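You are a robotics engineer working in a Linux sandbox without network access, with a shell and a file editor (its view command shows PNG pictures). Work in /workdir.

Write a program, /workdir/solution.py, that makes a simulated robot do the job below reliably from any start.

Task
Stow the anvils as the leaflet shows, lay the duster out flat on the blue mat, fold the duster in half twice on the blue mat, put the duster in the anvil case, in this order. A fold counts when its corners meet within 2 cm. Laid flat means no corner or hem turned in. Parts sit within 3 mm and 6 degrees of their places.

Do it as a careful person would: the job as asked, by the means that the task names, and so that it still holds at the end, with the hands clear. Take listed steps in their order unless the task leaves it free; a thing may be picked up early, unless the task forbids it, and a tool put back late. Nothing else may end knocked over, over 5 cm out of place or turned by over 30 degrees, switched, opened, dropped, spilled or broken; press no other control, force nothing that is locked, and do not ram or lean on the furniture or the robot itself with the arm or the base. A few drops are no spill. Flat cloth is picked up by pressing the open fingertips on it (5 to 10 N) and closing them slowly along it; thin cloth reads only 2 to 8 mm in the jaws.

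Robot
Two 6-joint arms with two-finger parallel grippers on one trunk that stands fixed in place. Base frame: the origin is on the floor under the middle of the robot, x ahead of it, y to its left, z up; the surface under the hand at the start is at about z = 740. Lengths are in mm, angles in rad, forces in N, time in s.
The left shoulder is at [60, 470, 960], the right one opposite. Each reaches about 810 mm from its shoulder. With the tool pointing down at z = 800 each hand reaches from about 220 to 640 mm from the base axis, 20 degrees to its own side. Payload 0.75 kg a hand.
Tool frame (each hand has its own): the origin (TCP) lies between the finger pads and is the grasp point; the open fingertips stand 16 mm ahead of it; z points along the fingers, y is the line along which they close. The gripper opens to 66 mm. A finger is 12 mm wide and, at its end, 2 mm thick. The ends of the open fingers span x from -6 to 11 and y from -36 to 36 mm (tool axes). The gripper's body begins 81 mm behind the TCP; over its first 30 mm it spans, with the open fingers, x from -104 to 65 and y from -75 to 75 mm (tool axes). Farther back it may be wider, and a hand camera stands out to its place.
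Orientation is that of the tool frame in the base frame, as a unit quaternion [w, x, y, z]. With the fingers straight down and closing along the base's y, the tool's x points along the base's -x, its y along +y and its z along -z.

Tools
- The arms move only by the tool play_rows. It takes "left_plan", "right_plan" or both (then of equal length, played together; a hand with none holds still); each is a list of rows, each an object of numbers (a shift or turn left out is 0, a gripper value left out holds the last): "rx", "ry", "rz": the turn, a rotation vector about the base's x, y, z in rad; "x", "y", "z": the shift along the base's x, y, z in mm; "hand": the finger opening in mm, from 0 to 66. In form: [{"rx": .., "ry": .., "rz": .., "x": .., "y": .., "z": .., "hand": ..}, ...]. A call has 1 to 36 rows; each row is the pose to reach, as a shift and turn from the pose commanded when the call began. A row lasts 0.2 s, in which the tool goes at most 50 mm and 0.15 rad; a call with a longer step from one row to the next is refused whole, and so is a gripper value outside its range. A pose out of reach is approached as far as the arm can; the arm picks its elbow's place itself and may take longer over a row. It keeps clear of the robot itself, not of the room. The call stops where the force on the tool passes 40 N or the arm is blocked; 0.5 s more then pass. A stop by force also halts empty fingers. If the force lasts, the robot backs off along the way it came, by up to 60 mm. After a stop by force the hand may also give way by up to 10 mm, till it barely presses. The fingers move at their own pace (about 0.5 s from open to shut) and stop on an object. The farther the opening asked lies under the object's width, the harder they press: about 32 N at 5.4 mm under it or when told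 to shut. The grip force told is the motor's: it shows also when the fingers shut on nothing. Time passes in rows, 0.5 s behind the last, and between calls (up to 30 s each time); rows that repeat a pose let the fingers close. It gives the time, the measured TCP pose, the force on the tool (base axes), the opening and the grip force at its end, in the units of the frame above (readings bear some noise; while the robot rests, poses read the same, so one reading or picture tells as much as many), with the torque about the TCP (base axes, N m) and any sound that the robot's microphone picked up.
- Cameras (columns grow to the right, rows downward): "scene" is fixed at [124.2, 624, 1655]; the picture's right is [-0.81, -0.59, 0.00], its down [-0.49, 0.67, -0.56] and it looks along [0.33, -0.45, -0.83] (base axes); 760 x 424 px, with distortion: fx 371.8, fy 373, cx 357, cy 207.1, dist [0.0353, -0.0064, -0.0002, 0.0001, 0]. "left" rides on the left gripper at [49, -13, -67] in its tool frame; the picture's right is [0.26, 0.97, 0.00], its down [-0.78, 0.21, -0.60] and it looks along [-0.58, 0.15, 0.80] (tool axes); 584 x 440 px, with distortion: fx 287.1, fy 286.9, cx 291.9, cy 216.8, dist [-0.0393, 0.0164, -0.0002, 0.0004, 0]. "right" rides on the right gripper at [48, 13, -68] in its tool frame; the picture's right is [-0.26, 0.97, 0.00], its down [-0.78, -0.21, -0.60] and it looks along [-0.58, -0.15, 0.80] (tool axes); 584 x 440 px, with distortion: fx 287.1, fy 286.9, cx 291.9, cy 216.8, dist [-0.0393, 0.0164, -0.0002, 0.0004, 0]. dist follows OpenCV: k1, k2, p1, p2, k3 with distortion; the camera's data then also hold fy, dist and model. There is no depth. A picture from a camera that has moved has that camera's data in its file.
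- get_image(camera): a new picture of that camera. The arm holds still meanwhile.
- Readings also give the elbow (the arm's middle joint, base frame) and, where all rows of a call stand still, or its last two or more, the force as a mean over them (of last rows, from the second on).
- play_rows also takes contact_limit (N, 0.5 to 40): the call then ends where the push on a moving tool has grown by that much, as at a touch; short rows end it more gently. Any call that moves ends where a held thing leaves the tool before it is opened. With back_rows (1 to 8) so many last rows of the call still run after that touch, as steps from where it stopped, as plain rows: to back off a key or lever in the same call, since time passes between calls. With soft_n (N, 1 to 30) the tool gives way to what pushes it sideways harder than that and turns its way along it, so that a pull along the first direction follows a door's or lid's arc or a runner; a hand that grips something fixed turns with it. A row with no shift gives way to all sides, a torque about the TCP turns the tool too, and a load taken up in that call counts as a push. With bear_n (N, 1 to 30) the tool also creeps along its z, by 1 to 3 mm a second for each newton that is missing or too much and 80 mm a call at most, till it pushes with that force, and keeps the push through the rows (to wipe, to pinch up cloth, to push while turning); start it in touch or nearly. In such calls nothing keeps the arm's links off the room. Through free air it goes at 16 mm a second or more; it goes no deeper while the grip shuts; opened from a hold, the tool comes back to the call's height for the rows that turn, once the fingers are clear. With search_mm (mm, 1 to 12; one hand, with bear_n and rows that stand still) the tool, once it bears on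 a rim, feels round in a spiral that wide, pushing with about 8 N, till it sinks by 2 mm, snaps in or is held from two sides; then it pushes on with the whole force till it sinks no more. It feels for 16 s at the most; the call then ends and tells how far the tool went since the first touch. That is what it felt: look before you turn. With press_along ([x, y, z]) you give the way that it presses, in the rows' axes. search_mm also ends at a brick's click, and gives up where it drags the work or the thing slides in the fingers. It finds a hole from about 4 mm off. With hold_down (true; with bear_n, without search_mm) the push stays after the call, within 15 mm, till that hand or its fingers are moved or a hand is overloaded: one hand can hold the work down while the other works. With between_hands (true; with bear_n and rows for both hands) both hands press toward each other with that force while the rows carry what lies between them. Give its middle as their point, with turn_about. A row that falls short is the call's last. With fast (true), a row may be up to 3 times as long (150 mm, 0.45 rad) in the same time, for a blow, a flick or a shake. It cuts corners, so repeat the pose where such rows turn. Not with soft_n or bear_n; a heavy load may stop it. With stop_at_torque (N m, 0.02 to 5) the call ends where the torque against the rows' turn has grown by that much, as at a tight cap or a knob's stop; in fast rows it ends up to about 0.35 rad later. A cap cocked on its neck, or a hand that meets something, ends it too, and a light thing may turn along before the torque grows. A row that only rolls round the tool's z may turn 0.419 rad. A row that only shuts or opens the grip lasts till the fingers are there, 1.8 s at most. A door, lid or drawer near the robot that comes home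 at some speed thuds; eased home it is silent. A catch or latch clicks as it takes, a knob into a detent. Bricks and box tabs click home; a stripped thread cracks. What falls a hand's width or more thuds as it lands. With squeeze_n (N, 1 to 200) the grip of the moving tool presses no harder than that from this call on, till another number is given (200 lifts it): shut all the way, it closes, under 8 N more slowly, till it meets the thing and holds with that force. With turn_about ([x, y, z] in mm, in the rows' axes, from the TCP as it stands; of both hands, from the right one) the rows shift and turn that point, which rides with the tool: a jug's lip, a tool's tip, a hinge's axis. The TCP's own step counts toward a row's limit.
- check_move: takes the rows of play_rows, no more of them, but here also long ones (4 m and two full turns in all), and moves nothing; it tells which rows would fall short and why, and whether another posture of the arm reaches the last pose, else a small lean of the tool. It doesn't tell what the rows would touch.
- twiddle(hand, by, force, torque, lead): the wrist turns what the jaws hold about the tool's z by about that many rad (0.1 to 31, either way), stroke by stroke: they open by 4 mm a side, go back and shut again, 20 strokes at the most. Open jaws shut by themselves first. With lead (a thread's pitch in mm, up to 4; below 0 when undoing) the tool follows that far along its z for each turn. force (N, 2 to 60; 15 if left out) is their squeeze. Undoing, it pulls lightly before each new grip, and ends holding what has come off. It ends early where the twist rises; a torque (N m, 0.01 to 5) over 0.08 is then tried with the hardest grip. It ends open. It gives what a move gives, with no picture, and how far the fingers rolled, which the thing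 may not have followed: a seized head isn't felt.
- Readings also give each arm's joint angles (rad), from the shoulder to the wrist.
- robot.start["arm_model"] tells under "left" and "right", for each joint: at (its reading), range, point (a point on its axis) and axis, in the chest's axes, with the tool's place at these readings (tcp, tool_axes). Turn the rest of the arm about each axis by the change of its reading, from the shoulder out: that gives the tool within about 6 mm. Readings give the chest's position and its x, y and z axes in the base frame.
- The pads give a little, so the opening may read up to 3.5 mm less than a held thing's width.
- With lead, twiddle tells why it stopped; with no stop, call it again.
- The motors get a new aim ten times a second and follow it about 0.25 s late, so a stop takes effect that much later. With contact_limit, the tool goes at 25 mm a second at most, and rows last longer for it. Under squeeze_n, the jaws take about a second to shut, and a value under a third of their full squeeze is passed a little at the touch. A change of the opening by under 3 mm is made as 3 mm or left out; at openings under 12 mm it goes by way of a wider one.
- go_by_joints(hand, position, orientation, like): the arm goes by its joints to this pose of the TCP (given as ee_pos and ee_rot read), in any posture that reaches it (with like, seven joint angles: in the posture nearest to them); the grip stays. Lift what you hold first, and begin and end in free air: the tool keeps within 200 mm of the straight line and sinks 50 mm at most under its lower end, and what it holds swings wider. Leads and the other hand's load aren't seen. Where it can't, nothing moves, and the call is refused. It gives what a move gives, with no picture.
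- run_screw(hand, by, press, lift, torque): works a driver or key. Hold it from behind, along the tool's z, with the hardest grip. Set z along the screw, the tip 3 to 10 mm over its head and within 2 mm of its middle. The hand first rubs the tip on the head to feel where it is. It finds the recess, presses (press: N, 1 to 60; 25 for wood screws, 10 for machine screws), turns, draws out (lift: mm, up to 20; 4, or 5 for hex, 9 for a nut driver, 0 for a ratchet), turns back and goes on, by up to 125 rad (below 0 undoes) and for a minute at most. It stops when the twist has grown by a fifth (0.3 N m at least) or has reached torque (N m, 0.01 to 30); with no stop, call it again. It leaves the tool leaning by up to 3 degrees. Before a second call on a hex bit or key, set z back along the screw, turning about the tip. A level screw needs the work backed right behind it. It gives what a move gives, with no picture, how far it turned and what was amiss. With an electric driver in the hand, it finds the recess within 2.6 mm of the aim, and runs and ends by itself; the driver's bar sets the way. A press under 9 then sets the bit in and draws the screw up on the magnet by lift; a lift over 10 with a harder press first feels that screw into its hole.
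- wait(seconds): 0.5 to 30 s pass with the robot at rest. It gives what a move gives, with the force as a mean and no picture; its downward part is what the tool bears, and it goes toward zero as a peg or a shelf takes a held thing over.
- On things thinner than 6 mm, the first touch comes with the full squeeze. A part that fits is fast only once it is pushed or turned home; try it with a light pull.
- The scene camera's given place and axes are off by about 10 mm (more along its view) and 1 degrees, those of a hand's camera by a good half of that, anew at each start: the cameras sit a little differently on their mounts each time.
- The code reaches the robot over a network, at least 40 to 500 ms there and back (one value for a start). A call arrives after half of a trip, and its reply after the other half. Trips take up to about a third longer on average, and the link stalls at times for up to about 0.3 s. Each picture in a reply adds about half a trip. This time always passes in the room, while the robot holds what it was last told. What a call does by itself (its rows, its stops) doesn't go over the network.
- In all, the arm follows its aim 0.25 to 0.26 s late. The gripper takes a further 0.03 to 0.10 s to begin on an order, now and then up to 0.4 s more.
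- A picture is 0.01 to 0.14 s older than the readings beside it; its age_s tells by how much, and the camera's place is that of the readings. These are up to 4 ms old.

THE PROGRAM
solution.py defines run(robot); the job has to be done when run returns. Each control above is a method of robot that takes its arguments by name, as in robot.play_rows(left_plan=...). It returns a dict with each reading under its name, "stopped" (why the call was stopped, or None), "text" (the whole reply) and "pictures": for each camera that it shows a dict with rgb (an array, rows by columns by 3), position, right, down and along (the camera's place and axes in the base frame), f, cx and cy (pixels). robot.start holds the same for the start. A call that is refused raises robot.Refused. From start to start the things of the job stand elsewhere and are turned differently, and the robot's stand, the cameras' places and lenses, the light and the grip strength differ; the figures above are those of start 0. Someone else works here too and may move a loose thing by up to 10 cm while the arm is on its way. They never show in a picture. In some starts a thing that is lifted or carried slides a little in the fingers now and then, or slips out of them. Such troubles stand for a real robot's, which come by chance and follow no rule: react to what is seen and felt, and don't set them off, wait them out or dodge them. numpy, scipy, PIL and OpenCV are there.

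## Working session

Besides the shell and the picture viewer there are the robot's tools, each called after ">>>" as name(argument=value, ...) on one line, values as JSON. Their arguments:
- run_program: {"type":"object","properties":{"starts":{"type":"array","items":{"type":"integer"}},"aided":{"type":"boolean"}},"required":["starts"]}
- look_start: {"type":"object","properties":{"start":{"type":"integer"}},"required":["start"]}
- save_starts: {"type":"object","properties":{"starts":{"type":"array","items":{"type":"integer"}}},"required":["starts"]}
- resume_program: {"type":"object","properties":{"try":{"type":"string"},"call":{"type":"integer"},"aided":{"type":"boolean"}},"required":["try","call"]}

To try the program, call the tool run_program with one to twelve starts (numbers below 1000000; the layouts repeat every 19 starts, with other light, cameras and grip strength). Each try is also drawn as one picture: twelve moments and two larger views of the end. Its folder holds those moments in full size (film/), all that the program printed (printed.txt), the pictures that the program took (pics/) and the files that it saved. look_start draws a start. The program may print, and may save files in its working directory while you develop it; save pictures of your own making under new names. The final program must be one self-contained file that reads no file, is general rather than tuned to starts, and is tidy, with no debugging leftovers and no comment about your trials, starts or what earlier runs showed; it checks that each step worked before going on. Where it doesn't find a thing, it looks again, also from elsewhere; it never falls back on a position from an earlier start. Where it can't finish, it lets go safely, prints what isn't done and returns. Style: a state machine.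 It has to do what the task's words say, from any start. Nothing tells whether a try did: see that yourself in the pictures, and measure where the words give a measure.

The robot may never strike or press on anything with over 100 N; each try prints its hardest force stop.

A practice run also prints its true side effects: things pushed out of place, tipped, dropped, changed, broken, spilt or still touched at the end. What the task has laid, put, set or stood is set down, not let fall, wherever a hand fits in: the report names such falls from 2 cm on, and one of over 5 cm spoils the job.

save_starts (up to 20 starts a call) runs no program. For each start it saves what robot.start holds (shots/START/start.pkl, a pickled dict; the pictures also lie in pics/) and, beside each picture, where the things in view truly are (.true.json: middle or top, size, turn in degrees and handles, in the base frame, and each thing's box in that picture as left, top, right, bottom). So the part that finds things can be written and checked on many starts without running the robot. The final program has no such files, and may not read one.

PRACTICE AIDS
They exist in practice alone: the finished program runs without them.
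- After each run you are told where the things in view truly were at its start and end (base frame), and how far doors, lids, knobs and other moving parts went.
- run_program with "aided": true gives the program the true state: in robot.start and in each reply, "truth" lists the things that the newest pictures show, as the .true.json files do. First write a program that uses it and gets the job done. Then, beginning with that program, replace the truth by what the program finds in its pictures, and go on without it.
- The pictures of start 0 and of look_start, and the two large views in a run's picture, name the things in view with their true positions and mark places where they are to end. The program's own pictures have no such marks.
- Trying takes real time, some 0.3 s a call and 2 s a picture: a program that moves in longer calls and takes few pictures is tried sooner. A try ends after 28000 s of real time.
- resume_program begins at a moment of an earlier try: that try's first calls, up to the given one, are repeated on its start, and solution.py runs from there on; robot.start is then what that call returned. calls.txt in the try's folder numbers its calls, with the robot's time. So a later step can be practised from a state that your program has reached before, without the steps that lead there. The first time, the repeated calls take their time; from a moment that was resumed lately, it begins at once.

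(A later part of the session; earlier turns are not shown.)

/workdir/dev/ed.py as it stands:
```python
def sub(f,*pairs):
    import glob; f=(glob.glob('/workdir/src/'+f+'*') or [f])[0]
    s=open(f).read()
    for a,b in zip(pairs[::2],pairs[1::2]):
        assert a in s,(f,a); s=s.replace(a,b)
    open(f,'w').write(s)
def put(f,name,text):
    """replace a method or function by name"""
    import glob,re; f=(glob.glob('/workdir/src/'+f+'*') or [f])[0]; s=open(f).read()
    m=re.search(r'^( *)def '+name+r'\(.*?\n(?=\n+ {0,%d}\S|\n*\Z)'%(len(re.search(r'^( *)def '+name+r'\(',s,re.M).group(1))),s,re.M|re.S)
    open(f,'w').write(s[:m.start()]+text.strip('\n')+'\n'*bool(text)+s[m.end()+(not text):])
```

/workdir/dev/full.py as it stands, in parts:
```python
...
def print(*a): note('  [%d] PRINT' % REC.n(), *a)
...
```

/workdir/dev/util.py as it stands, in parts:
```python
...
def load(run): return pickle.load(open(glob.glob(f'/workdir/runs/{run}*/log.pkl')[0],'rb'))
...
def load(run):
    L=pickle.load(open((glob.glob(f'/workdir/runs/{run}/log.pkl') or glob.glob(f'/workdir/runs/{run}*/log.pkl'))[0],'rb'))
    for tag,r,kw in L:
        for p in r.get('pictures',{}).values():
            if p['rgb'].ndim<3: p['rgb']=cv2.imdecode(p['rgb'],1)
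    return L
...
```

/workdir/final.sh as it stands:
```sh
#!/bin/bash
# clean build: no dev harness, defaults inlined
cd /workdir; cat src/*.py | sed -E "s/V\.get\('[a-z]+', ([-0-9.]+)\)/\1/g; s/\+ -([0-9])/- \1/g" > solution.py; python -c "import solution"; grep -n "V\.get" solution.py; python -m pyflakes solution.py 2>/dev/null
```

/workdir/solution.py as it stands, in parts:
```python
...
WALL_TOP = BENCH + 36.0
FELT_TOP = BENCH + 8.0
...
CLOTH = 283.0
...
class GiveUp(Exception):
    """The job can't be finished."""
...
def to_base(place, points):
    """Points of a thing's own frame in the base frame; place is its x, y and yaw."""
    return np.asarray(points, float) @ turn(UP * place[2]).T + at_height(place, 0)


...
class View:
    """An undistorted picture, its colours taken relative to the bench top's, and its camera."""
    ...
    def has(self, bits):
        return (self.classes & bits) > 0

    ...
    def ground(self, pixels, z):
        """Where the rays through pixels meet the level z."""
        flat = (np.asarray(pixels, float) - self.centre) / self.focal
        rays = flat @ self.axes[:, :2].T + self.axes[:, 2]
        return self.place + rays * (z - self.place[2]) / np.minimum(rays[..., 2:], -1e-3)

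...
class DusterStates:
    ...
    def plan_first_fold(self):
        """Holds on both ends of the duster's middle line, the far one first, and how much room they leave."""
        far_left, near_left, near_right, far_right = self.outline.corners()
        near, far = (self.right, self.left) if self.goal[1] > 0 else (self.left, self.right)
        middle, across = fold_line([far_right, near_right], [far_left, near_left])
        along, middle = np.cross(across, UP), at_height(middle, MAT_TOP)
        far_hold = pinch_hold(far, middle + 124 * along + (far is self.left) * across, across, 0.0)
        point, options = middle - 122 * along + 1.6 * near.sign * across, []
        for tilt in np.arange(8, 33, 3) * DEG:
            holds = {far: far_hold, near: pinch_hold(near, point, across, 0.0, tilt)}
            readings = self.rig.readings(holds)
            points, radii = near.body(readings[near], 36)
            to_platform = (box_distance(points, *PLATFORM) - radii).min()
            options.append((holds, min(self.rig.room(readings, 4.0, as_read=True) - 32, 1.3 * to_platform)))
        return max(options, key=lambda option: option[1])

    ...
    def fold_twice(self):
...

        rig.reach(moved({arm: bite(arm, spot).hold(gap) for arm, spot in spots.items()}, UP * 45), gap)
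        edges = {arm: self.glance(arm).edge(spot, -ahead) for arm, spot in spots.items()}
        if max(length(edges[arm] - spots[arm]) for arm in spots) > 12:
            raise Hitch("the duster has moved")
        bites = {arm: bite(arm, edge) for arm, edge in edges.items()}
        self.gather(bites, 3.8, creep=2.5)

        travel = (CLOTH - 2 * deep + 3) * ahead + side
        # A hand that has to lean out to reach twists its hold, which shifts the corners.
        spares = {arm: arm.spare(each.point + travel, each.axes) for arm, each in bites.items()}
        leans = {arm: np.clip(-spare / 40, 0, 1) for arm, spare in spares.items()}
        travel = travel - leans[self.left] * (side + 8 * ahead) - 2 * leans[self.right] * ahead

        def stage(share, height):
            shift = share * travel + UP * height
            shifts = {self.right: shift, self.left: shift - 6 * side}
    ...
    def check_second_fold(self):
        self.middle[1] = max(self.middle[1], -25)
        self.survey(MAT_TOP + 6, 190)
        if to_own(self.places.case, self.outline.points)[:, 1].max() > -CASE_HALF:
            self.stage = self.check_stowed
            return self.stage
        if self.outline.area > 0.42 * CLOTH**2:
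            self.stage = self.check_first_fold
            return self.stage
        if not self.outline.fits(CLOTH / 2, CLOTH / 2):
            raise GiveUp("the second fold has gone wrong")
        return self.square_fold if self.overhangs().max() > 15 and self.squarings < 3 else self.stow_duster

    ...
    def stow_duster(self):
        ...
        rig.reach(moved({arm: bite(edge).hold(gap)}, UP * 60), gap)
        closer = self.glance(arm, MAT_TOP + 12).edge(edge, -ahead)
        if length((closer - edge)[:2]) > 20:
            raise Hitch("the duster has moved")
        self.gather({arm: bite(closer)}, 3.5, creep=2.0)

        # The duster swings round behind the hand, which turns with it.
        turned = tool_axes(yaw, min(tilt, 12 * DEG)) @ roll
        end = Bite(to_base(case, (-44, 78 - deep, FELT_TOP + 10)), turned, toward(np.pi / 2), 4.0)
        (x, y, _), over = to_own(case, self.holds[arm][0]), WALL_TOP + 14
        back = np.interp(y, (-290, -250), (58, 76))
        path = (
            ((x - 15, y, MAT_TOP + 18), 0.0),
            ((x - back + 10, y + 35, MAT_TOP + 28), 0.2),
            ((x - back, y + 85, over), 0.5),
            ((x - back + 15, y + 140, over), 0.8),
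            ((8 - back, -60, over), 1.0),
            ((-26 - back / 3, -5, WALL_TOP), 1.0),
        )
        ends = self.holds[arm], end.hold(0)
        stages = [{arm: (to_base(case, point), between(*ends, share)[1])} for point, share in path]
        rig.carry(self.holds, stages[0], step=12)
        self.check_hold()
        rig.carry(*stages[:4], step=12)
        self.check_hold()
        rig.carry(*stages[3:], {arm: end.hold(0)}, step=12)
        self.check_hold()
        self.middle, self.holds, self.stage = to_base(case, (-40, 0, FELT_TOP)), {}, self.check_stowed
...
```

```bash
cd /workdir; ls runs/075_start313/pics | tail -8; cat runs/075_start313/pics/$(ls runs/075_start313/pics | grep json | tail -1) | head -c 700; echo; sed -n '/^class View/,/^class /p' src/20_view.py | head -70; grep -n "YELLOW" src/10_head.py
```

```text
328_left.json
328_left.png
330_left.json
330_left.png
340_left.json
340_left.png
342_left.json
342_left.png
{"position": [398.5, 396.5, 1018.8], "right": [0.0682, 0.9959, 0.0589], "down": [0.8307, -0.0894, 0.5496], "along": [0.5526, 0.0114, -0.8333], "f": 287.1, "cx": 291.9, "cy": 216.8, "fy": 286.9, "dist": [-0.0393, 0.0164, -0.0002, 0.0004, 0], "model": "radial", "age_s": 0.099}
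class View:
    """An undistorted picture, its colours taken relative to the bench top's, and its camera."""

    def __init__(self, picture, white=None):
        self.focal = np.array([picture["f"], picture.get("fy", picture["f"])])
        self.centre = np.array([picture["cx"], picture["cy"]])
        self.size = np.array(picture["rgb"].shape[1::-1])
        lens = np.vstack([np.c_[np.diag(self.focal), self.centre], [0, 0, 1]])
        maps = cv2.initUndistortRectifyMap(
            lens, np.array(picture.get("dist", np.zeros(5))), None, lens, self.size, cv2.CV_32FC1
        )
        rgb = cv2.remap(picture["rgb"], *maps, cv2.INTER_LINEAR, borderMode=cv2.BORDER_REPLICATE)
        self.place = np.array(picture["position"], float)
        self.axes = turn(turn_of(np.c_[picture["right"], picture["down"], picture["along"]]))
        self.pixels = np.dstack(np.meshgrid(*map(np.arange, self.size))).astype(float)
        self.fingers = np.zeros(rgb.shape[:2], bool)
        self.tool = None
        self.grains = {}

        sharp = rgb.astype(np.float32) + 4
        soft = cv2.GaussianBlur(sharp, (0, 0), 1.0)
        self.white = self.bench_colour(soft) if white is None else white
        self.colour = sharp / self.white
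        soft /= self.white
        red = np.log(soft[..., 0] / soft[..., 1])
        blue = np.log(soft[..., 2] / soft[..., 1])
        self.light = light = soft.max(axis=2)
        self.classes = np.zeros(light.shape, np.uint8)
        for bit, mask in (
            (PALE, (abs(red) < 0.1) & (abs(blue) < 0.16) & (light > 0.45)),
            (BLUE, (red < -0.2) & (blue > 0.26) & (light > 0.35)),
            (WOOD, (red > 0.14) & (blue < -0.12) & (blue > -2.2 * red) & (light > 0.15)),
            (FELT, (red < -0.11) & (blue < 0.15) & (blue > -0.25) & (light > 0.15) & (light < 0.8)),
            (YELLOW, (blue < -0.3) & (blue < -2.4 * red) & (red > -0.1) & (light > 0.35)),
            (DARK, light < 0.36),
            (LIT, light >= 0.36),
        ):
            self.classes[mask] |= bit

    def bench_colour(self, rgb):
        """The colour of the palest large surface where the bench is."""
        ground = self.ground(self.pixels, BENCH)
        near = (length(ground - at_height(self.place, BENCH)) < 450) & (ground[..., 0] < 700)
        colours = rgb[near] if near.sum() > 5000 else rgb.reshape(-1, 3)
        paleness = colours.min(axis=1)
        return np.median(colours[paleness > 0.8 * np.percentile(paleness, 97)], axis=0)

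    def has(self, bits):
        return (self.classes & bits) > 0

    @cached_property
    def scenery(self):
        """The pixels of the fingers and of straight edges too long to be an anvil's."""
        mask = self.fingers.astype(np.uint8)
        for channel in (0, 2):
            grey = np.uint8(np.clip(200 * np.sqrt(self.colour[..., channel]), 0, 255))
            lines = cv2.createLineSegmentDetector().detect(grey)[0]
            for ends in np.reshape([] if lines is None else lines, (-1, 2, 2)):
                if length(np.subtract(*self.ground(ends, WALL_TOP))) > 36:
                    cv2.line(mask, *ends.round().astype(int).tolist(), 1, 5)
        return mask > 0

    def grain(self, step):
        """Each pixel's edge strength (0 to 1) at its doubled heading, for a search in such steps."""
        blur = 0.75 * 2 ** (min(max(round(2 * np.log2(step)), 0), 5) / 2.5)
        if blur not in self.grains:
            image = cv2.GaussianBlur(np.sqrt(self.colour), (0, 0), blur)
            down, across = np.gradient(image * np.float32(blur), axis=(0, 1))
            power = (down**2 + across**2).sum(axis=2)
            peak = ndimage.maximum_filter(power, 1 + 2 * round(2 * blur))
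65:PALE, BLUE, WOOD, FELT, YELLOW, DARK, LIT = 1, 2, 4, 8, 16, 32, 64
```

```bash
cd /workdir; cat > tmp/rect.py <<'E'
import sys,glob,json,cv2,numpy as np
sys.path.insert(0,'/workdir')
import solution as S
from multiprocessing import Pool
def one(d):
    out=[]
    for f in sorted(glob.glob(d+'/pics/*_left.png')+glob.glob(d+'/pics/*_right.png'))[-12:]:
        p=json.load(open(f[:-3]+'json')); p['rgb']=cv2.imread(f)[...,::-1].copy()
        v=S.View(p); m=S.ndimage.binary_opening(v.has(S.YELLOW)).astype(np.uint8)
        L=cv2.findContours(m,cv2.RETR_EXTERNAL,cv2.CHAIN_APPROX_NONE)[0]
        if not L: continue
        l=max(L,key=cv2.contourArea)[:,0].astype(float)
        if l.min()<2 or l[:,0].max()>581 or l[:,1].max()>437 or p['position'][2]<950: continue
        g=np.float32(v.ground(l,750)[:,:2]); a=cv2.contourArea(g); s=cv2.minAreaRect(g)[1]
        if 9000<a<45000: out.append('%s:%.1f/%.2f'%(f.split('/')[-1][:3],a/1000,a/s[0]/s[1]))
    return d[-3:]+' '+' '.join(out)
with Pool(6) as P: print('\n'.join(P.map(one,sorted(glob.glob('runs/075*')))))
E
timeout 40 python tmp/rect.py
```

```text
304 200:39.7/0.89 231:19.5/0.89 251:20.1/0.82 262:20.5/0.84
305 271:38.7/0.88 303:19.0/0.90 322:20.4/0.84 324:20.8/0.83 335:20.8/0.83 337:20.7/0.83
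306 229:38.6/0.86 259:19.9/0.89 279:21.4/0.88 281:18.5/0.83 292:21.4/0.88 294:18.7/0.84
307 215:38.0/0.87 247:21.1/0.88 256:20.9/0.86 276:22.0/0.89 287:22.4/0.88
308 242:38.3/0.89 272:18.8/0.92 293:21.2/0.86 295:20.8/0.85 305:21.4/0.85 308:21.0/0.84
309 189:36.0/0.89 220:19.6/0.89 240:20.9/0.81 251:21.3/0.82
310 228:35.6/0.88 260:17.5/0.90 281:19.3/0.85 283:15.1/0.66 294:19.4/0.86 296:15.2/0.67
311 222:36.7/0.89 254:18.1/0.93 256:16.3/0.89 275:19.4/0.88 277:18.5/0.79 288:19.5/0.88 290:18.8/0.80
312 247:38.9/0.88 279:17.4/0.87 303:19.7/0.84 305:15.6/0.70 315:20.1/0.85 318:16.6/0.75
313 280:19.8/0.72 293:17.2/0.66 314:17.8/0.67 316:20.0/0.73 328:21.3/0.68 330:20.1/0.68 340:23.8/0.72 342:19.8/0.62
314 188:37.9/0.87 220:19.1/0.91 238:21.2/0.86 241:18.9/0.80 252:21.3/0.87 254:19.2/0.81
315 223:35.3/0.88 252:17.4/0.86 272:19.0/0.81 282:19.7/0.82
```

```bash
cd /workdir; python - <<'E'
import sys; sys.path.insert(0,'dev')
from ed import *
sub('60','1.6 * near.sign * across','(2.2 * near.sign - 0.4) * across',
 '(CLOTH - 2 * deep + 3) * ahead + side','(CLOTH - 2 * deep + 2.5) * ahead + side',
 '''        if not self.outline.fits(CLOTH / 2, CLOTH / 2):
            raise GiveUp("the second fold has gone wrong")''',
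 '''        if not self.outline.fits(CLOTH / 2, CLOTH / 2, fullness=0.76):
            raise GiveUp("the second fold has gone wrong")''')
put('25','fits','''
    def fits(self, long, short, fullness=0.6):
        """Whether the outline is about a rectangle with these sides, and fills so much of its box."""
        sides = sorted(cv2.minAreaRect(np.float32(self.points[:, :2]))[1])
        least = max(0.82 * long * short, fullness * np.prod(sides))
        return np.allclose(sides, (short, long), atol=40) and least < self.area < 1.18 * long * short
''')
E
./final.sh; diff solution.py runs/075_start304/solution.py; awk 'length>110' solution.py; cp -r src tmp/src_076
```

```text
459,460c459,460
<     def fits(self, long, short, fullness=0.6):
<         """Whether the outline is about a rectangle with these sides, and fills so much of its box."""
---
>     def fits(self, long, short):
>         """Whether the outline is about a rectangle with these sides."""
462,463c462
<         least = max(0.82 * long * short, fullness * np.prod(sides))
<         return np.allclose(sides, (short, long), atol=40) and least < self.area < 1.18 * long * short
---
>         return np.allclose(sides, (short, long), atol=40) and 0.82 < self.area / (long * short) < 1.18
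1950c1949
<         point, options = middle - 122 * along + (2.2 * near.sign - 0.4) * across, []
---
>         point, options = middle - 122 * along + 1.6 * near.sign * across, []
2004c2003
<         travel = (CLOTH - 2 * deep + 2.5) * ahead + side
---
>         travel = (CLOTH - 2 * deep + 3) * ahead + side
2047c2046
<         if not self.outline.fits(CLOTH / 2, CLOTH / 2, fullness=0.76):
---
>         if not self.outline.fits(CLOTH / 2, CLOTH / 2):
```

>>> run_program(starts=[316,317,318,319,320,321,322,323,326,332,334,328])

```text
start 316: the program ran to its end; ended at 397 s after 224 calls; force stops 0; side effects: none; picture: runs/076_start316/film.png
truly, at the start (base frame, mm): flat anvil middle [311.0, 203.0, 760.0], turned -113.0 degrees; vee anvil middle [361.0, 378.0, 763.0], turned -47.0 degrees; ball anvil middle [484.0, 416.0, 765.0], turned 87.0 degrees; spot anvil middle [315.0, 99.0, 767.0], turned -71.0 degrees; duster middle [481.0, -409.0, 741.0], its own corners [[334.0, -554.0, 741.0], [616.0, -556.0, 742.0], [623.0, -273.0, 743.0], [341.0, -270.0, 743.0]], 100% lying open; blue mat top [485.0, -125.0, 742.0], turned -90.0 degrees; anvil case top [488.0, 195.0, 748.0], turned -90.0 degrees; anvil case middle [525.0, 195.0, 760.0], turned -90.0 degrees
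truly, at the end (base frame, mm): flat anvil middle [624.0, 270.0, 776.0], turned -82.0 degrees; vee anvil middle [625.0, 218.0, 779.0], turned -91.0 degrees; ball anvil middle [625.0, 167.0, 781.0], turned 90.0 degrees; spot anvil middle [624.0, 120.0, 783.0], turned -36.0 degrees; duster middle [496.0, 192.0, 753.0], its own corners [[574.0, 145.0, 762.0], [568.0, 140.0, 749.0], [574.0, 141.0, 751.0], [567.0, 131.0, 756.0]], 27% lying open; blue mat top [485.0, -125.0, 742.0], turned -90.0 degrees; anvil case top [488.0, 195.0, 748.0], turned -90.0 degrees; anvil case middle [525.0, 195.0, 760.0], turned -90.0 degrees
Hitch in insert_anvil: stopped in row 3 (left hand): the held thing left the tool; the commanded pose is now the measured one

start 317: the program ran to its end; ended at 418 s after 234 calls; force stops 0; side effects: none; picture: runs/076_start317/film.png
truly, at the start (base frame, mm): flat anvil middle [312.0, 223.0, 760.0], turned -93.0 degrees; vee anvil middle [311.0, 330.0, 763.0], turned 54.0 degrees; ball anvil middle [324.0, 406.0, 765.0], turned -50.0 degrees; spot anvil middle [292.0, 152.0, 767.0], turned -79.0 degrees; duster middle [540.0, -428.0, 734.0], its own corners [[354.0, -520.0, 733.0], [618.0, -519.0, 637.0], [718.0, -352.0, 741.0], [452.0, -257.0, 745.0]], 88% lying open; blue mat top [485.0, -75.0, 742.0], turned -90.0 degrees; anvil case top [488.0, 245.0, 748.0], turned -90.0 degrees; anvil case middle [525.0, 245.0, 760.0], turned -90.0 degrees
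truly, at the end (base frame, mm): flat anvil middle [625.0, 320.0, 776.0], turned -50.0 degrees; vee anvil middle [625.0, 266.0, 779.0], turned 89.0 degrees; ball anvil middle [625.0, 217.0, 781.0], turned -44.0 degrees; spot anvil middle [625.0, 169.0, 783.0], turned -7.0 degrees; duster middle [500.0, 234.0, 753.0], its own corners [[580.0, 199.0, 749.0], [568.0, 171.0, 749.0], [569.0, 173.0, 750.0], [561.0, 167.0, 765.0]], 29% lying open; blue mat top [485.0, -75.0, 742.0], turned -90.0 degrees; anvil case top [488.0, 245.0, 748.0], turned -90.0 degrees; anvil case middle [525.0, 245.0, 760.0], turned -90.0 degrees

start 318: the program ran to its end; ended at 464 s after 249 calls; force stops 0; side effects: none; picture: runs/076_start318/film.png
truly, at the start (base frame, mm): flat anvil middle [290.0, 165.0, 760.0], turned -98.0 degrees; vee anvil middle [392.0, 418.0, 763.0], turned 86.0 degrees; ball anvil middle [300.0, 245.0, 765.0], turned -101.0 degrees; spot anvil middle [346.0, 164.0, 767.0], turned -105.0 degrees; duster middle [553.0, -424.0, 740.0], its own corners [[365.0, -511.0, 741.0], [629.0, -587.0, 703.0], [732.0, -344.0, 741.0], [468.0, -246.0, 743.0]], 100% lying open; blue mat top [485.0, -125.0, 742.0], turned -90.0 degrees; anvil case top [488.0, 195.0, 748.0], turned -90.0 degrees; anvil case middle [525.0, 195.0, 760.0], turned -90.0 degrees
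truly, at the end (base frame, mm): flat anvil middle [626.0, 269.0, 776.0], turned -67.0 degrees; vee anvil middle [627.0, 216.0, 779.0], turned 90.0 degrees; ball anvil middle [628.0, 166.0, 781.0], turned -114.0 degrees; spot anvil middle [628.0, 119.0, 783.0], turned -137.0 degrees; duster middle [495.0, 193.0, 755.0], its own corners [[580.0, 154.0, 766.0], [577.0, 162.0, 749.0], [582.0, 162.0, 750.0], [580.0, 157.0, 759.0]], 26% lying open; blue mat top [485.0, -125.0, 742.0], turned -90.0 degrees; anvil case top [490.0, 192.0, 748.0], turned -89.0 degrees; anvil case middle [527.0, 193.0, 760.0], turned -89.0 degrees
Hitch in insert_anvil: stopped in row 10 (left hand): the held thing left the tool; the commanded pose is now the measured one

start 319: the program ran to its end; ended at 434 s after 220 calls; force stops 0; side effects: none; picture: runs/076_start319/film.png
truly, at the start (base frame, mm): flat anvil middle [382.0, 478.0, 760.0], turned -124.0 degrees; vee anvil middle [306.0, 382.0, 763.0], turned -98.0 degrees; ball anvil middle [312.0, 297.0, 765.0], turned -10.0 degrees; spot anvil middle [345.0, 242.0, 767.0], turned -94.0 degrees; duster middle [438.0, -294.0, 741.0], its own corners [[254.0, -389.0, 741.0], [523.0, -474.0, 741.0], [613.0, -206.0, 743.0], [344.0, -121.0, 743.0]], 100% lying open; blue mat top [485.0, -25.0, 742.0], turned -90.0 degrees; anvil case top [488.0, 295.0, 748.0], turned -90.0 degrees; anvil case middle [525.0, 295.0, 760.0], turned -90.0 degrees
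truly, at the end (base frame, mm): flat anvil middle [624.0, 370.0, 776.0], turned -124.0 degrees; vee anvil middle [625.0, 317.0, 779.0], turned -90.0 degrees; ball anvil middle [625.0, 267.0, 781.0], turned 20.0 degrees; spot anvil middle [624.0, 220.0, 783.0], turned -99.0 degrees; duster middle [486.0, 285.0, 753.0], its own corners [[566.0, 240.0, 760.0], [544.0, 216.0, 749.0], [547.0, 216.0, 751.0], [545.0, 211.0, 752.0]], 28% lying open; blue mat top [485.0, -25.0, 742.0], turned -90.0 degrees; anvil case top [488.0, 295.0, 748.0], turned -90.0 degrees; anvil case middle [525.0, 295.0, 760.0], turned -90.0 degrees

start 320: the program ran to its end; ended at 453 s after 219 calls; force stops 0; side effects: none; picture: runs/076_start320/film.png
truly, at the start (base frame, mm): flat anvil middle [348.0, 309.0, 760.0], turned -92.0 degrees; vee anvil middle [470.0, 465.0, 763.0], turned -107.0 degrees; ball anvil middle [310.0, 400.0, 765.0], turned -49.0 degrees; spot anvil middle [354.0, 219.0, 767.0], turned -111.0 degrees; duster middle [484.0, -308.0, 741.0], its own corners [[316.0, -428.0, 741.0], [594.0, -475.0, 741.0], [645.0, -196.0, 743.0], [368.0, -149.0, 743.0]], 100% lying open; blue mat top [485.0, -25.0, 742.0], turned -90.0 degrees; anvil case top [488.0, 295.0, 748.0], turned -90.0 degrees; anvil case middle [525.0, 295.0, 760.0], turned -90.0 degrees
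truly, at the end (base frame, mm): flat anvil middle [625.0, 370.0, 776.0], turned -42.0 degrees; vee anvil middle [624.0, 317.0, 779.0], turned -91.0 degrees; ball anvil middle [625.0, 267.0, 781.0], turned -69.0 degrees; spot anvil middle [625.0, 220.0, 783.0], turned -115.0 degrees; duster middle [490.0, 296.0, 753.0], its own corners [[565.0, 249.0, 759.0], [560.0, 228.0, 749.0], [563.0, 231.0, 751.0], [556.0, 238.0, 753.0]], 27% lying open; blue mat top [485.0, -25.0, 742.0], turned -90.0 degrees; anvil case top [488.0, 295.0, 748.0], turned -90.0 degrees; anvil case middle [525.0, 295.0, 760.0], turned -90.0 degrees

start 321: the program ran to its end; ended at 507 s after 278 calls; force stops 0; side effects: none; picture: runs/076_start321/film.png
truly, at the start (base frame, mm): flat anvil middle [307.0, 267.0, 760.0], turned -108.0 degrees; vee anvil middle [317.0, 395.0, 763.0], turned 34.0 degrees; ball anvil middle [460.0, 499.0, 765.0], turned -53.0 degrees; spot anvil middle [298.0, 194.0, 767.0], turned 86.0 degrees; duster middle [494.0, -379.0, 733.0], its own corners [[318.0, -471.0, 713.0], [590.0, -468.0, 644.0], [664.0, -286.0, 741.0], [390.0, -219.0, 744.0]], 86% lying open; blue mat top [485.0, -25.0, 742.0], turned -90.0 degrees; anvil case top [488.0, 295.0, 748.0], turned -90.0 degrees; anvil case middle [525.0, 295.0, 760.0], turned -90.0 degrees
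truly, at the end (base frame, mm): flat anvil middle [624.0, 370.0, 776.0], turned -58.0 degrees; vee anvil middle [625.0, 316.0, 779.0], turned 90.0 degrees; ball anvil middle [625.0, 267.0, 781.0], turned -53.0 degrees; spot anvil middle [624.0, 219.0, 783.0], turned 164.0 degrees; duster middle [493.0, 289.0, 753.0], its own corners [[571.0, 247.0, 763.0], [552.0, 224.0, 749.0], [574.0, 235.0, 749.0], [558.0, 218.0, 749.0]], 28% lying open; blue mat top [485.0, -25.0, 742.0], turned -90.0 degrees; anvil case top [488.0, 295.0, 748.0], turned -90.0 degrees; anvil case middle [525.0, 295.0, 760.0], turned -90.0 degrees

start 322: the program ran to its end; ended at 446 s after 258 calls; force stops 0; side effects: none; picture: runs/076_start322/film.png
truly, at the start (base frame, mm): flat anvil middle [304.0, 293.0, 760.0], turned -167.0 degrees; vee anvil middle [319.0, 435.0, 763.0], turned -145.0 degrees; ball anvil middle [399.0, 439.0, 765.0], turned 133.0 degrees; spot anvil middle [320.0, 231.0, 767.0], turned -116.0 degrees; duster middle [464.0, -344.0, 739.0], its own corners [[270.0, -417.0, 741.0], [524.0, -475.0, 670.0], [649.0, -280.0, 741.0], [393.0, -161.0, 743.0]], 100% lying open; blue mat top [485.0, -25.0, 742.0], turned -90.0 degrees; anvil case top [488.0, 295.0, 748.0], turned -90.0 degrees; anvil case middle [525.0, 295.0, 760.0], turned -90.0 degrees; brass test panel middle [697.0, 630.0, 810.0], turned -90.0 degrees; red terminal nut middle [620.0, 645.0, 751.0], turned 90.0 degrees; end cap middle [560.0, 680.0, 749.0], turned 90.0 degrees; nickel anode middle [763.0, 605.0, 810.0], turned -90.0 degrees; brass test panel middle [697.0, 680.0, 810.0], turned -90.0 degrees
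truly, at the end (base frame, mm): flat anvil middle [624.0, 370.0, 776.0], turned -128.0 degrees; vee anvil middle [625.0, 317.0, 779.0], turned -90.0 degrees; ball anvil middle [625.0, 267.0, 781.0], turned 172.0 degrees; spot anvil middle [626.0, 219.0, 783.0], turned -101.0 degrees; duster middle [491.0, 294.0, 753.0], its own corners [[558.0, 240.0, 761.0], [558.0, 224.0, 749.0], [562.0, 226.0, 750.0], [554.0, 234.0, 757.0]], 27% lying open; blue mat top [485.0, -25.0, 742.0], turned -90.0 degrees; anvil case top [488.0, 295.0, 748.0], turned -90.0 degrees; anvil case middle [525.0, 295.0, 760.0], turned -90.0 degrees

start 323: the program ran to its end; ended at 456 s after 244 calls; force stops 1, the hardest at 40 N; side effects: none; picture: runs/076_start323/film.png
truly, at the start (base frame, mm): flat anvil middle [344.0, 333.0, 760.0], turned -102.0 degrees; vee anvil middle [315.0, 491.0, 763.0], turned 25.0 degrees; ball anvil middle [454.0, 552.0, 765.0], turned -93.0 degrees; spot anvil middle [284.0, 243.0, 767.0], turned -85.0 degrees; duster middle [484.0, -240.0, 741.0], its own corners [[300.0, -336.0, 741.0], [569.0, -420.0, 742.0], [658.0, -151.0, 743.0], [390.0, -67.0, 743.0]], 100% lying open; blue mat top [485.0, 25.0, 742.0], turned -90.0 degrees; anvil case top [488.0, 345.0, 748.0], turned -90.0 degrees; anvil case middle [525.0, 345.0, 760.0], turned -90.0 degrees
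truly, at the end (base frame, mm): flat anvil middle [624.0, 420.0, 776.0], turned -98.0 degrees; vee anvil middle [625.0, 367.0, 779.0], turned 90.0 degrees; ball anvil middle [626.0, 317.0, 781.0], turned -90.0 degrees; spot anvil middle [625.0, 269.0, 783.0], turned -45.0 degrees; duster middle [482.0, 336.0, 753.0], its own corners [[549.0, 273.0, 764.0], [540.0, 264.0, 749.0], [541.0, 264.0, 751.0], [538.0, 264.0, 762.0]], 27% lying open; anvil case top [488.0, 345.0, 748.0], turned -90.0 degrees; anvil case middle [525.0, 345.0, 760.0], turned -90.0 degrees
Hitch in insert_anvil: the anvil has left the fingers
Hitch in let_go: stopped in row 1 (left hand): the held thing left the tool; the commanded pose is now the measured one
Hitch in pick_anvil: stopped in row 1 (left hand): the force on the tool passed its limit at 40 N (the readings are from after the stop); the commanded pose is now the measured one

start 326: the program ran to its end; ended at 376 s after 217 calls; force stops 0; side effects: none; picture: runs/076_start326/film.png
truly, at the start (base frame, mm): flat anvil middle [303.0, 350.0, 760.0], turned -96.0 degrees; vee anvil middle [336.0, 555.0, 763.0], turned -157.0 degrees; ball anvil middle [509.0, 568.0, 765.0], turned 74.0 degrees; spot anvil middle [321.0, 433.0, 767.0], turned -15.0 degrees; duster middle [546.0, -207.0, 741.0], its own corners [[472.0, -395.0, 723.0], [729.0, -286.0, 742.0], [618.0, -25.0, 743.0], [361.0, -139.0, 741.0]], 100% lying open; blue mat top [485.0, 75.0, 742.0], turned -90.0 degrees; anvil case top [488.0, 395.0, 748.0], turned -90.0 degrees; anvil case middle [525.0, 395.0, 760.0], turned -90.0 degrees
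truly, at the end (base frame, mm): flat anvil middle [625.0, 471.0, 776.0], turned -96.0 degrees; vee anvil middle [624.0, 417.0, 779.0], turned -90.0 degrees; ball anvil middle [625.0, 367.0, 781.0], turned 72.0 degrees; spot anvil middle [624.0, 319.0, 783.0], turned -10.0 degrees; duster middle [484.0, 386.0, 753.0], its own corners [[562.0, 340.0, 762.0], [543.0, 317.0, 749.0], [549.0, 318.0, 750.0], [539.0, 313.0, 763.0]], 28% lying open; blue mat top [485.0, 75.0, 742.0], turned -90.0 degrees; anvil case top [488.0, 395.0, 748.0], turned -90.0 degrees; anvil case middle [525.0, 395.0, 760.0], turned -90.0 degrees

start 332: the program ran to its end; ended at 521 s after 283 calls; force stops 0; side effects: none; picture: runs/076_start332/film.png
truly, at the start (base frame, mm): flat anvil middle [342.0, 278.0, 760.0], turned -99.0 degrees; vee anvil middle [309.0, 382.0, 763.0], turned 5.0 degrees; ball anvil middle [470.0, 454.0, 765.0], turned 21.0 degrees; spot anvil middle [347.0, 214.0, 767.0], turned -99.0 degrees; duster middle [445.0, -344.0, 740.0], its own corners [[287.0, -476.0, 734.0], [566.0, -481.0, 705.0], [597.0, -221.0, 744.0], [317.0, -195.0, 743.0]], 100% lying open; blue mat top [485.0, -25.0, 742.0], turned -90.0 degrees; anvil case top [488.0, 295.0, 748.0], turned -90.0 degrees; anvil case middle [525.0, 295.0, 760.0], turned -90.0 degrees
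truly, at the end (base frame, mm): flat anvil middle [624.0, 370.0, 776.0], turned -70.0 degrees; vee anvil middle [625.0, 317.0, 779.0], turned 91.0 degrees; ball anvil middle [625.0, 267.0, 781.0], turned 20.0 degrees; spot anvil middle [626.0, 219.0, 783.0], turned -103.0 degrees; duster middle [484.0, 288.0, 752.0], its own corners [[556.0, 229.0, 762.0], [546.0, 214.0, 749.0], [529.0, 202.0, 749.0], [543.0, 222.0, 751.0]], 29% lying open; blue mat top [485.0, -25.0, 742.0], turned -90.0 degrees; anvil case top [488.0, 295.0, 748.0], turned -90.0 degrees; anvil case middle [525.0, 295.0, 760.0], turned -90.0 degrees

start 334: the program ran to its end; ended at 563 s after 284 calls; force stops 0; side effects: none; picture: runs/076_start334/film.png
truly, at the start (base frame, mm): flat anvil middle [415.0, 562.0, 760.0], turned 56.0 degrees; vee anvil middle [343.0, 468.0, 763.0], turned -107.0 degrees; ball anvil middle [346.0, 268.0, 765.0], turned 86.0 degrees; spot anvil middle [280.0, 283.0, 767.0], turned 21.0 degrees; duster middle [439.0, -310.0, 738.0], its own corners [[270.0, -426.0, 729.0], [547.0, -423.0, 675.0], [602.0, -202.0, 741.0], [325.0, -152.0, 743.0]], 96% lying open; blue mat top [485.0, 25.0, 742.0], turned -90.0 degrees; anvil case top [488.0, 345.0, 748.0], turned -90.0 degrees; anvil case middle [525.0, 345.0, 760.0], turned -90.0 degrees
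truly, at the end (base frame, mm): flat anvil middle [627.0, 420.0, 776.0], turned 61.0 degrees; vee anvil middle [628.0, 366.0, 779.0], turned -89.0 degrees; ball anvil middle [629.0, 316.0, 781.0], turned 84.0 degrees; spot anvil middle [627.0, 269.0, 783.0], turned 61.0 degrees; duster middle [475.0, 343.0, 753.0], its own corners [[532.0, 275.0, 760.0], [530.0, 276.0, 749.0], [548.0, 273.0, 749.0], [532.0, 265.0, 765.0]], 28% lying open; blue mat top [485.0, 25.0, 742.0], turned -90.0 degrees; anvil case top [491.0, 345.0, 748.0], turned -90.0 degrees; anvil case middle [528.0, 345.0, 760.0], turned -90.0 degrees
Hitch in tow_duster: a move fell short
Hitch in tow_duster: a move fell short
Hitch in tow_duster: a move fell short

start 328: the program ran to its end; ended at 676 s after 346 calls; force stops 0; side effects: none; picture: runs/076_start328/film.png
truly, at the start (base frame, mm): flat anvil middle [332.0, 170.0, 760.0], turned -62.0 degrees; vee anvil middle [402.0, 379.0, 763.0], turned 86.0 degrees; ball anvil middle [464.0, 398.0, 765.0], turned 91.0 degrees; spot anvil middle [292.0, 108.0, 767.0], turned -96.0 degrees; duster middle [427.0, -396.0, 741.0], its own corners [[284.0, -545.0, 741.0], [565.0, -540.0, 742.0], [565.0, -256.0, 743.0], [284.0, -261.0, 743.0]], 100% lying open; blue mat top [485.0, -125.0, 742.0], turned -90.0 degrees; anvil case top [488.0, 195.0, 748.0], turned -90.0 degrees; anvil case middle [525.0, 195.0, 760.0], turned -90.0 degrees
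truly, at the end (base frame, mm): flat anvil middle [624.0, 270.0, 776.0], turned -81.0 degrees; vee anvil middle [624.0, 217.0, 779.0], turned 89.0 degrees; ball anvil middle [625.0, 167.0, 781.0], turned 92.0 degrees; spot anvil middle [625.0, 119.0, 783.0], turned -20.0 degrees; duster middle [495.0, 193.0, 754.0], its own corners [[576.0, 160.0, 756.0], [558.0, 133.0, 749.0], [580.0, 175.0, 749.0], [567.0, 131.0, 760.0]], 28% lying open; blue mat top [485.0, -125.0, 742.0], turned -90.0 degrees; anvil case top [488.0, 195.0, 748.0], turned -90.0 degrees; anvil case middle [525.0, 195.0, 760.0], turned -90.0 degrees
```

```bash
cd /workdir; cat > tmp/sp.py <<'E'
import numpy as np
from scipy.spatial.distance import pdist
def rep(D):
    for k,c in D.items():
        c=np.array(c,float); print(k,'%.1f %.1f'%(pdist(c).max(),pdist(c[:,:2]).max()),'A-B',c[0]-c[1],'C-B',c[2]-c[1],'D-B',c[3]-c[1])
if __name__=='__main__': rep({316:[[574,145,762],[568,140,749],[574,141,751],[567,131,756]],
317:[[580,199,749],[568,171,749],[569,173,750],[561,167,765]],
318:[[580,154,766],[577,162,749],[582,162,750],[580,157,759]],
319:[[566,240,760],[544,216,749],[547,216,751],[545,211,752]],
320:[[565,249,759],[560,228,749],[563,231,751],[556,238,753]],
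321:[[571,247,763],[552,224,749],[574,235,749],[558,218,749]],
322:[[558,240,761],[558,224,749],[562,226,750],[554,234,757]],
323:[[549,273,764],[540,264,749],[541,264,751],[538,264,762]],
326:[[562,340,762],[543,317,749],[549,318,750],[539,313,763]],
332:[[556,229,762],[546,214,749],[529,202,749],[543,222,751]],
334:[[532,275,760],[530,276,749],[548,273,749],[532,265,765]],
328:[[576,160,756],[558,133,749],[580,175,749],[567,131,760]]})
E
python tmp/sp.py; python - <<'E'
import glob,cv2,numpy as np,json
rows=[]
for s in (317,319,320,321,326,316):
    d=f'/workdir/runs/076_start{s}'
    fs=sorted(glob.glob(d+'/pics/*_left.png'))
    calls=[int(f.split('/')[-1][:3]) for f in fs]
    # groups
    g=[fs[i] for i in range(len(fs)) if i==0 or calls[i]-calls[i-1]>4]
    ims=[]
    for f in g[-3:]:
        im=cv2.imread(f); 
        hsv=cv2.cvtColor(im,cv2.COLOR_BGR2HSV); m=(hsv[...,0]>18)&(hsv[...,0]<38)&(hsv[...,1]>110)
        ys,xs=np.nonzero(m); cx,cy=(int(np.median(xs)),int(np.median(ys))) if len(xs) else (292,220)
        im=cv2.copyMakeBorder(im,150,150,150,150,0)[cy+30:cy+270,cx+10:cx+290].copy()
        cv2.putText(im,f'{s} {f[-12:-9]}',(3,14),0,0.5,(0,0,255),1); ims.append(im)
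    rows.append(np.hstack(ims))
cv2.imwrite('/workdir/tmp/a.png',np.hstack([np.vstack(rows[:3]),np.vstack(rows[3:])]))
E
grep -n "" runs/076_start323/calls.txt | grep -n -i -B8 -A3 "40 N\|force" | cut -c1-160 | head -40
```

```text
316 16.8 15.7 A-B [ 6.  5. 13.] C-B [6. 1. 2.] D-B [-1. -9.  7.]
317 40.5 37.2 A-B [12. 28.  0.] C-B [1. 2. 1.] D-B [-7. -4. 16.]
318 19.0 8.5 A-B [ 3. -8. 17.] C-B [5. 0. 1.] D-B [ 3. -5. 10.]
319 36.7 35.8 A-B [22. 24. 11.] C-B [3. 0. 2.] D-B [ 1. -5.  3.]
320 23.8 21.6 A-B [ 5. 21. 10.] C-B [3. 3. 2.] D-B [-4. 10.  4.]
321 34.7 31.8 A-B [19. 23. 14.] C-B [22. 11.  0.] D-B [ 6. -6.  0.]
322 20.0 16.0 A-B [ 0. 16. 12.] C-B [4. 2. 1.] D-B [-4. 10.  8.]
323 19.7 14.2 A-B [ 9.  9. 15.] C-B [1. 0. 2.] D-B [-2.  0. 13.]
326 35.5 35.5 A-B [19. 23. 13.] C-B [6. 1. 1.] D-B [-4. -4. 14.]
332 40.3 38.2 A-B [10. 15. 13.] C-B [-17. -12.   0.] D-B [-3.  8.  2.]
334 24.0 18.2 A-B [ 2. -1. 11.] C-B [18. -3.  0.] D-B [  2. -11.  16.]
328 47.4 47.4 A-B [18. 27.  7.] C-B [22. 42.  0.] D-B [ 9. -2. 11.]
```

View /workdir/tmp/a.png

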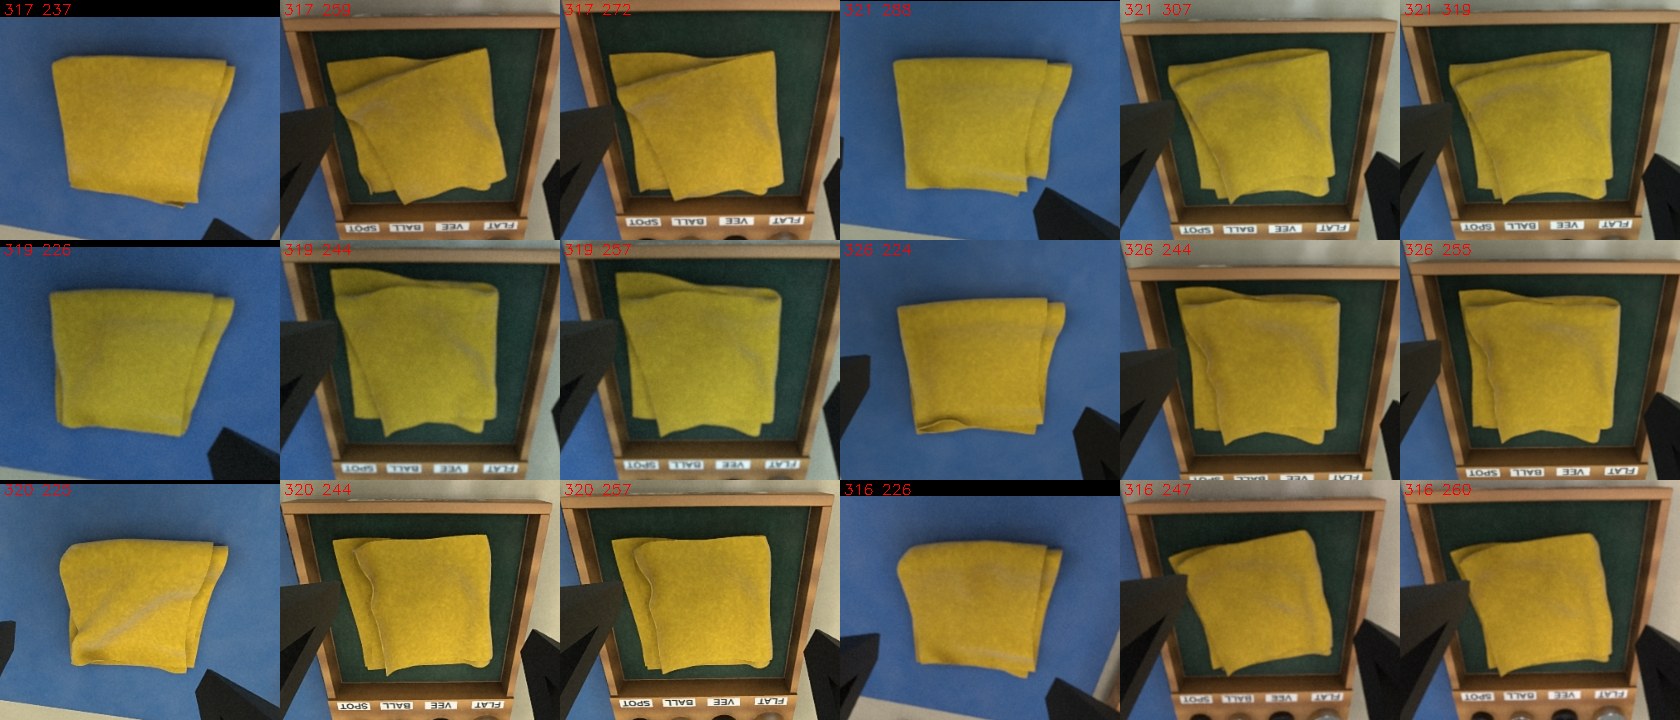

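```bash
cd /workdir; cp solution.py tmp/solution_076.py; python - <<'E'
import sys; sys.path.insert(0,'dev')
from ed import *
sub('60','to_base(case, (-44, 78 - deep, FELT_TOP + 10))','to_base(case, (-50, 66 - deep, FELT_TOP + 10))',
'''            ((-26 - back / 3, -5, WALL_TOP), 1.0),
''','''            ((-26 - back / 3, -5, WALL_TOP), 1.0),
            ((-42, 82 - deep, FELT_TOP + 12), 1.0),  # past the end: the way back pushes the top layer out
''')
E
./final.sh; diff solution.py tmp/solution_076.py; awk 'length>110' solution.py
```

```text
2087c2087
<         end = Bite(to_base(case, (-50, 66 - deep, FELT_TOP + 10)), turned, toward(np.pi / 2), 4.0)
---
>         end = Bite(to_base(case, (-44, 78 - deep, FELT_TOP + 10)), turned, toward(np.pi / 2), 4.0)
2097d2096
<             ((-42, 82 - deep, FELT_TOP + 12), 1.0),  # past the end: the way back pushes the top layer out
```

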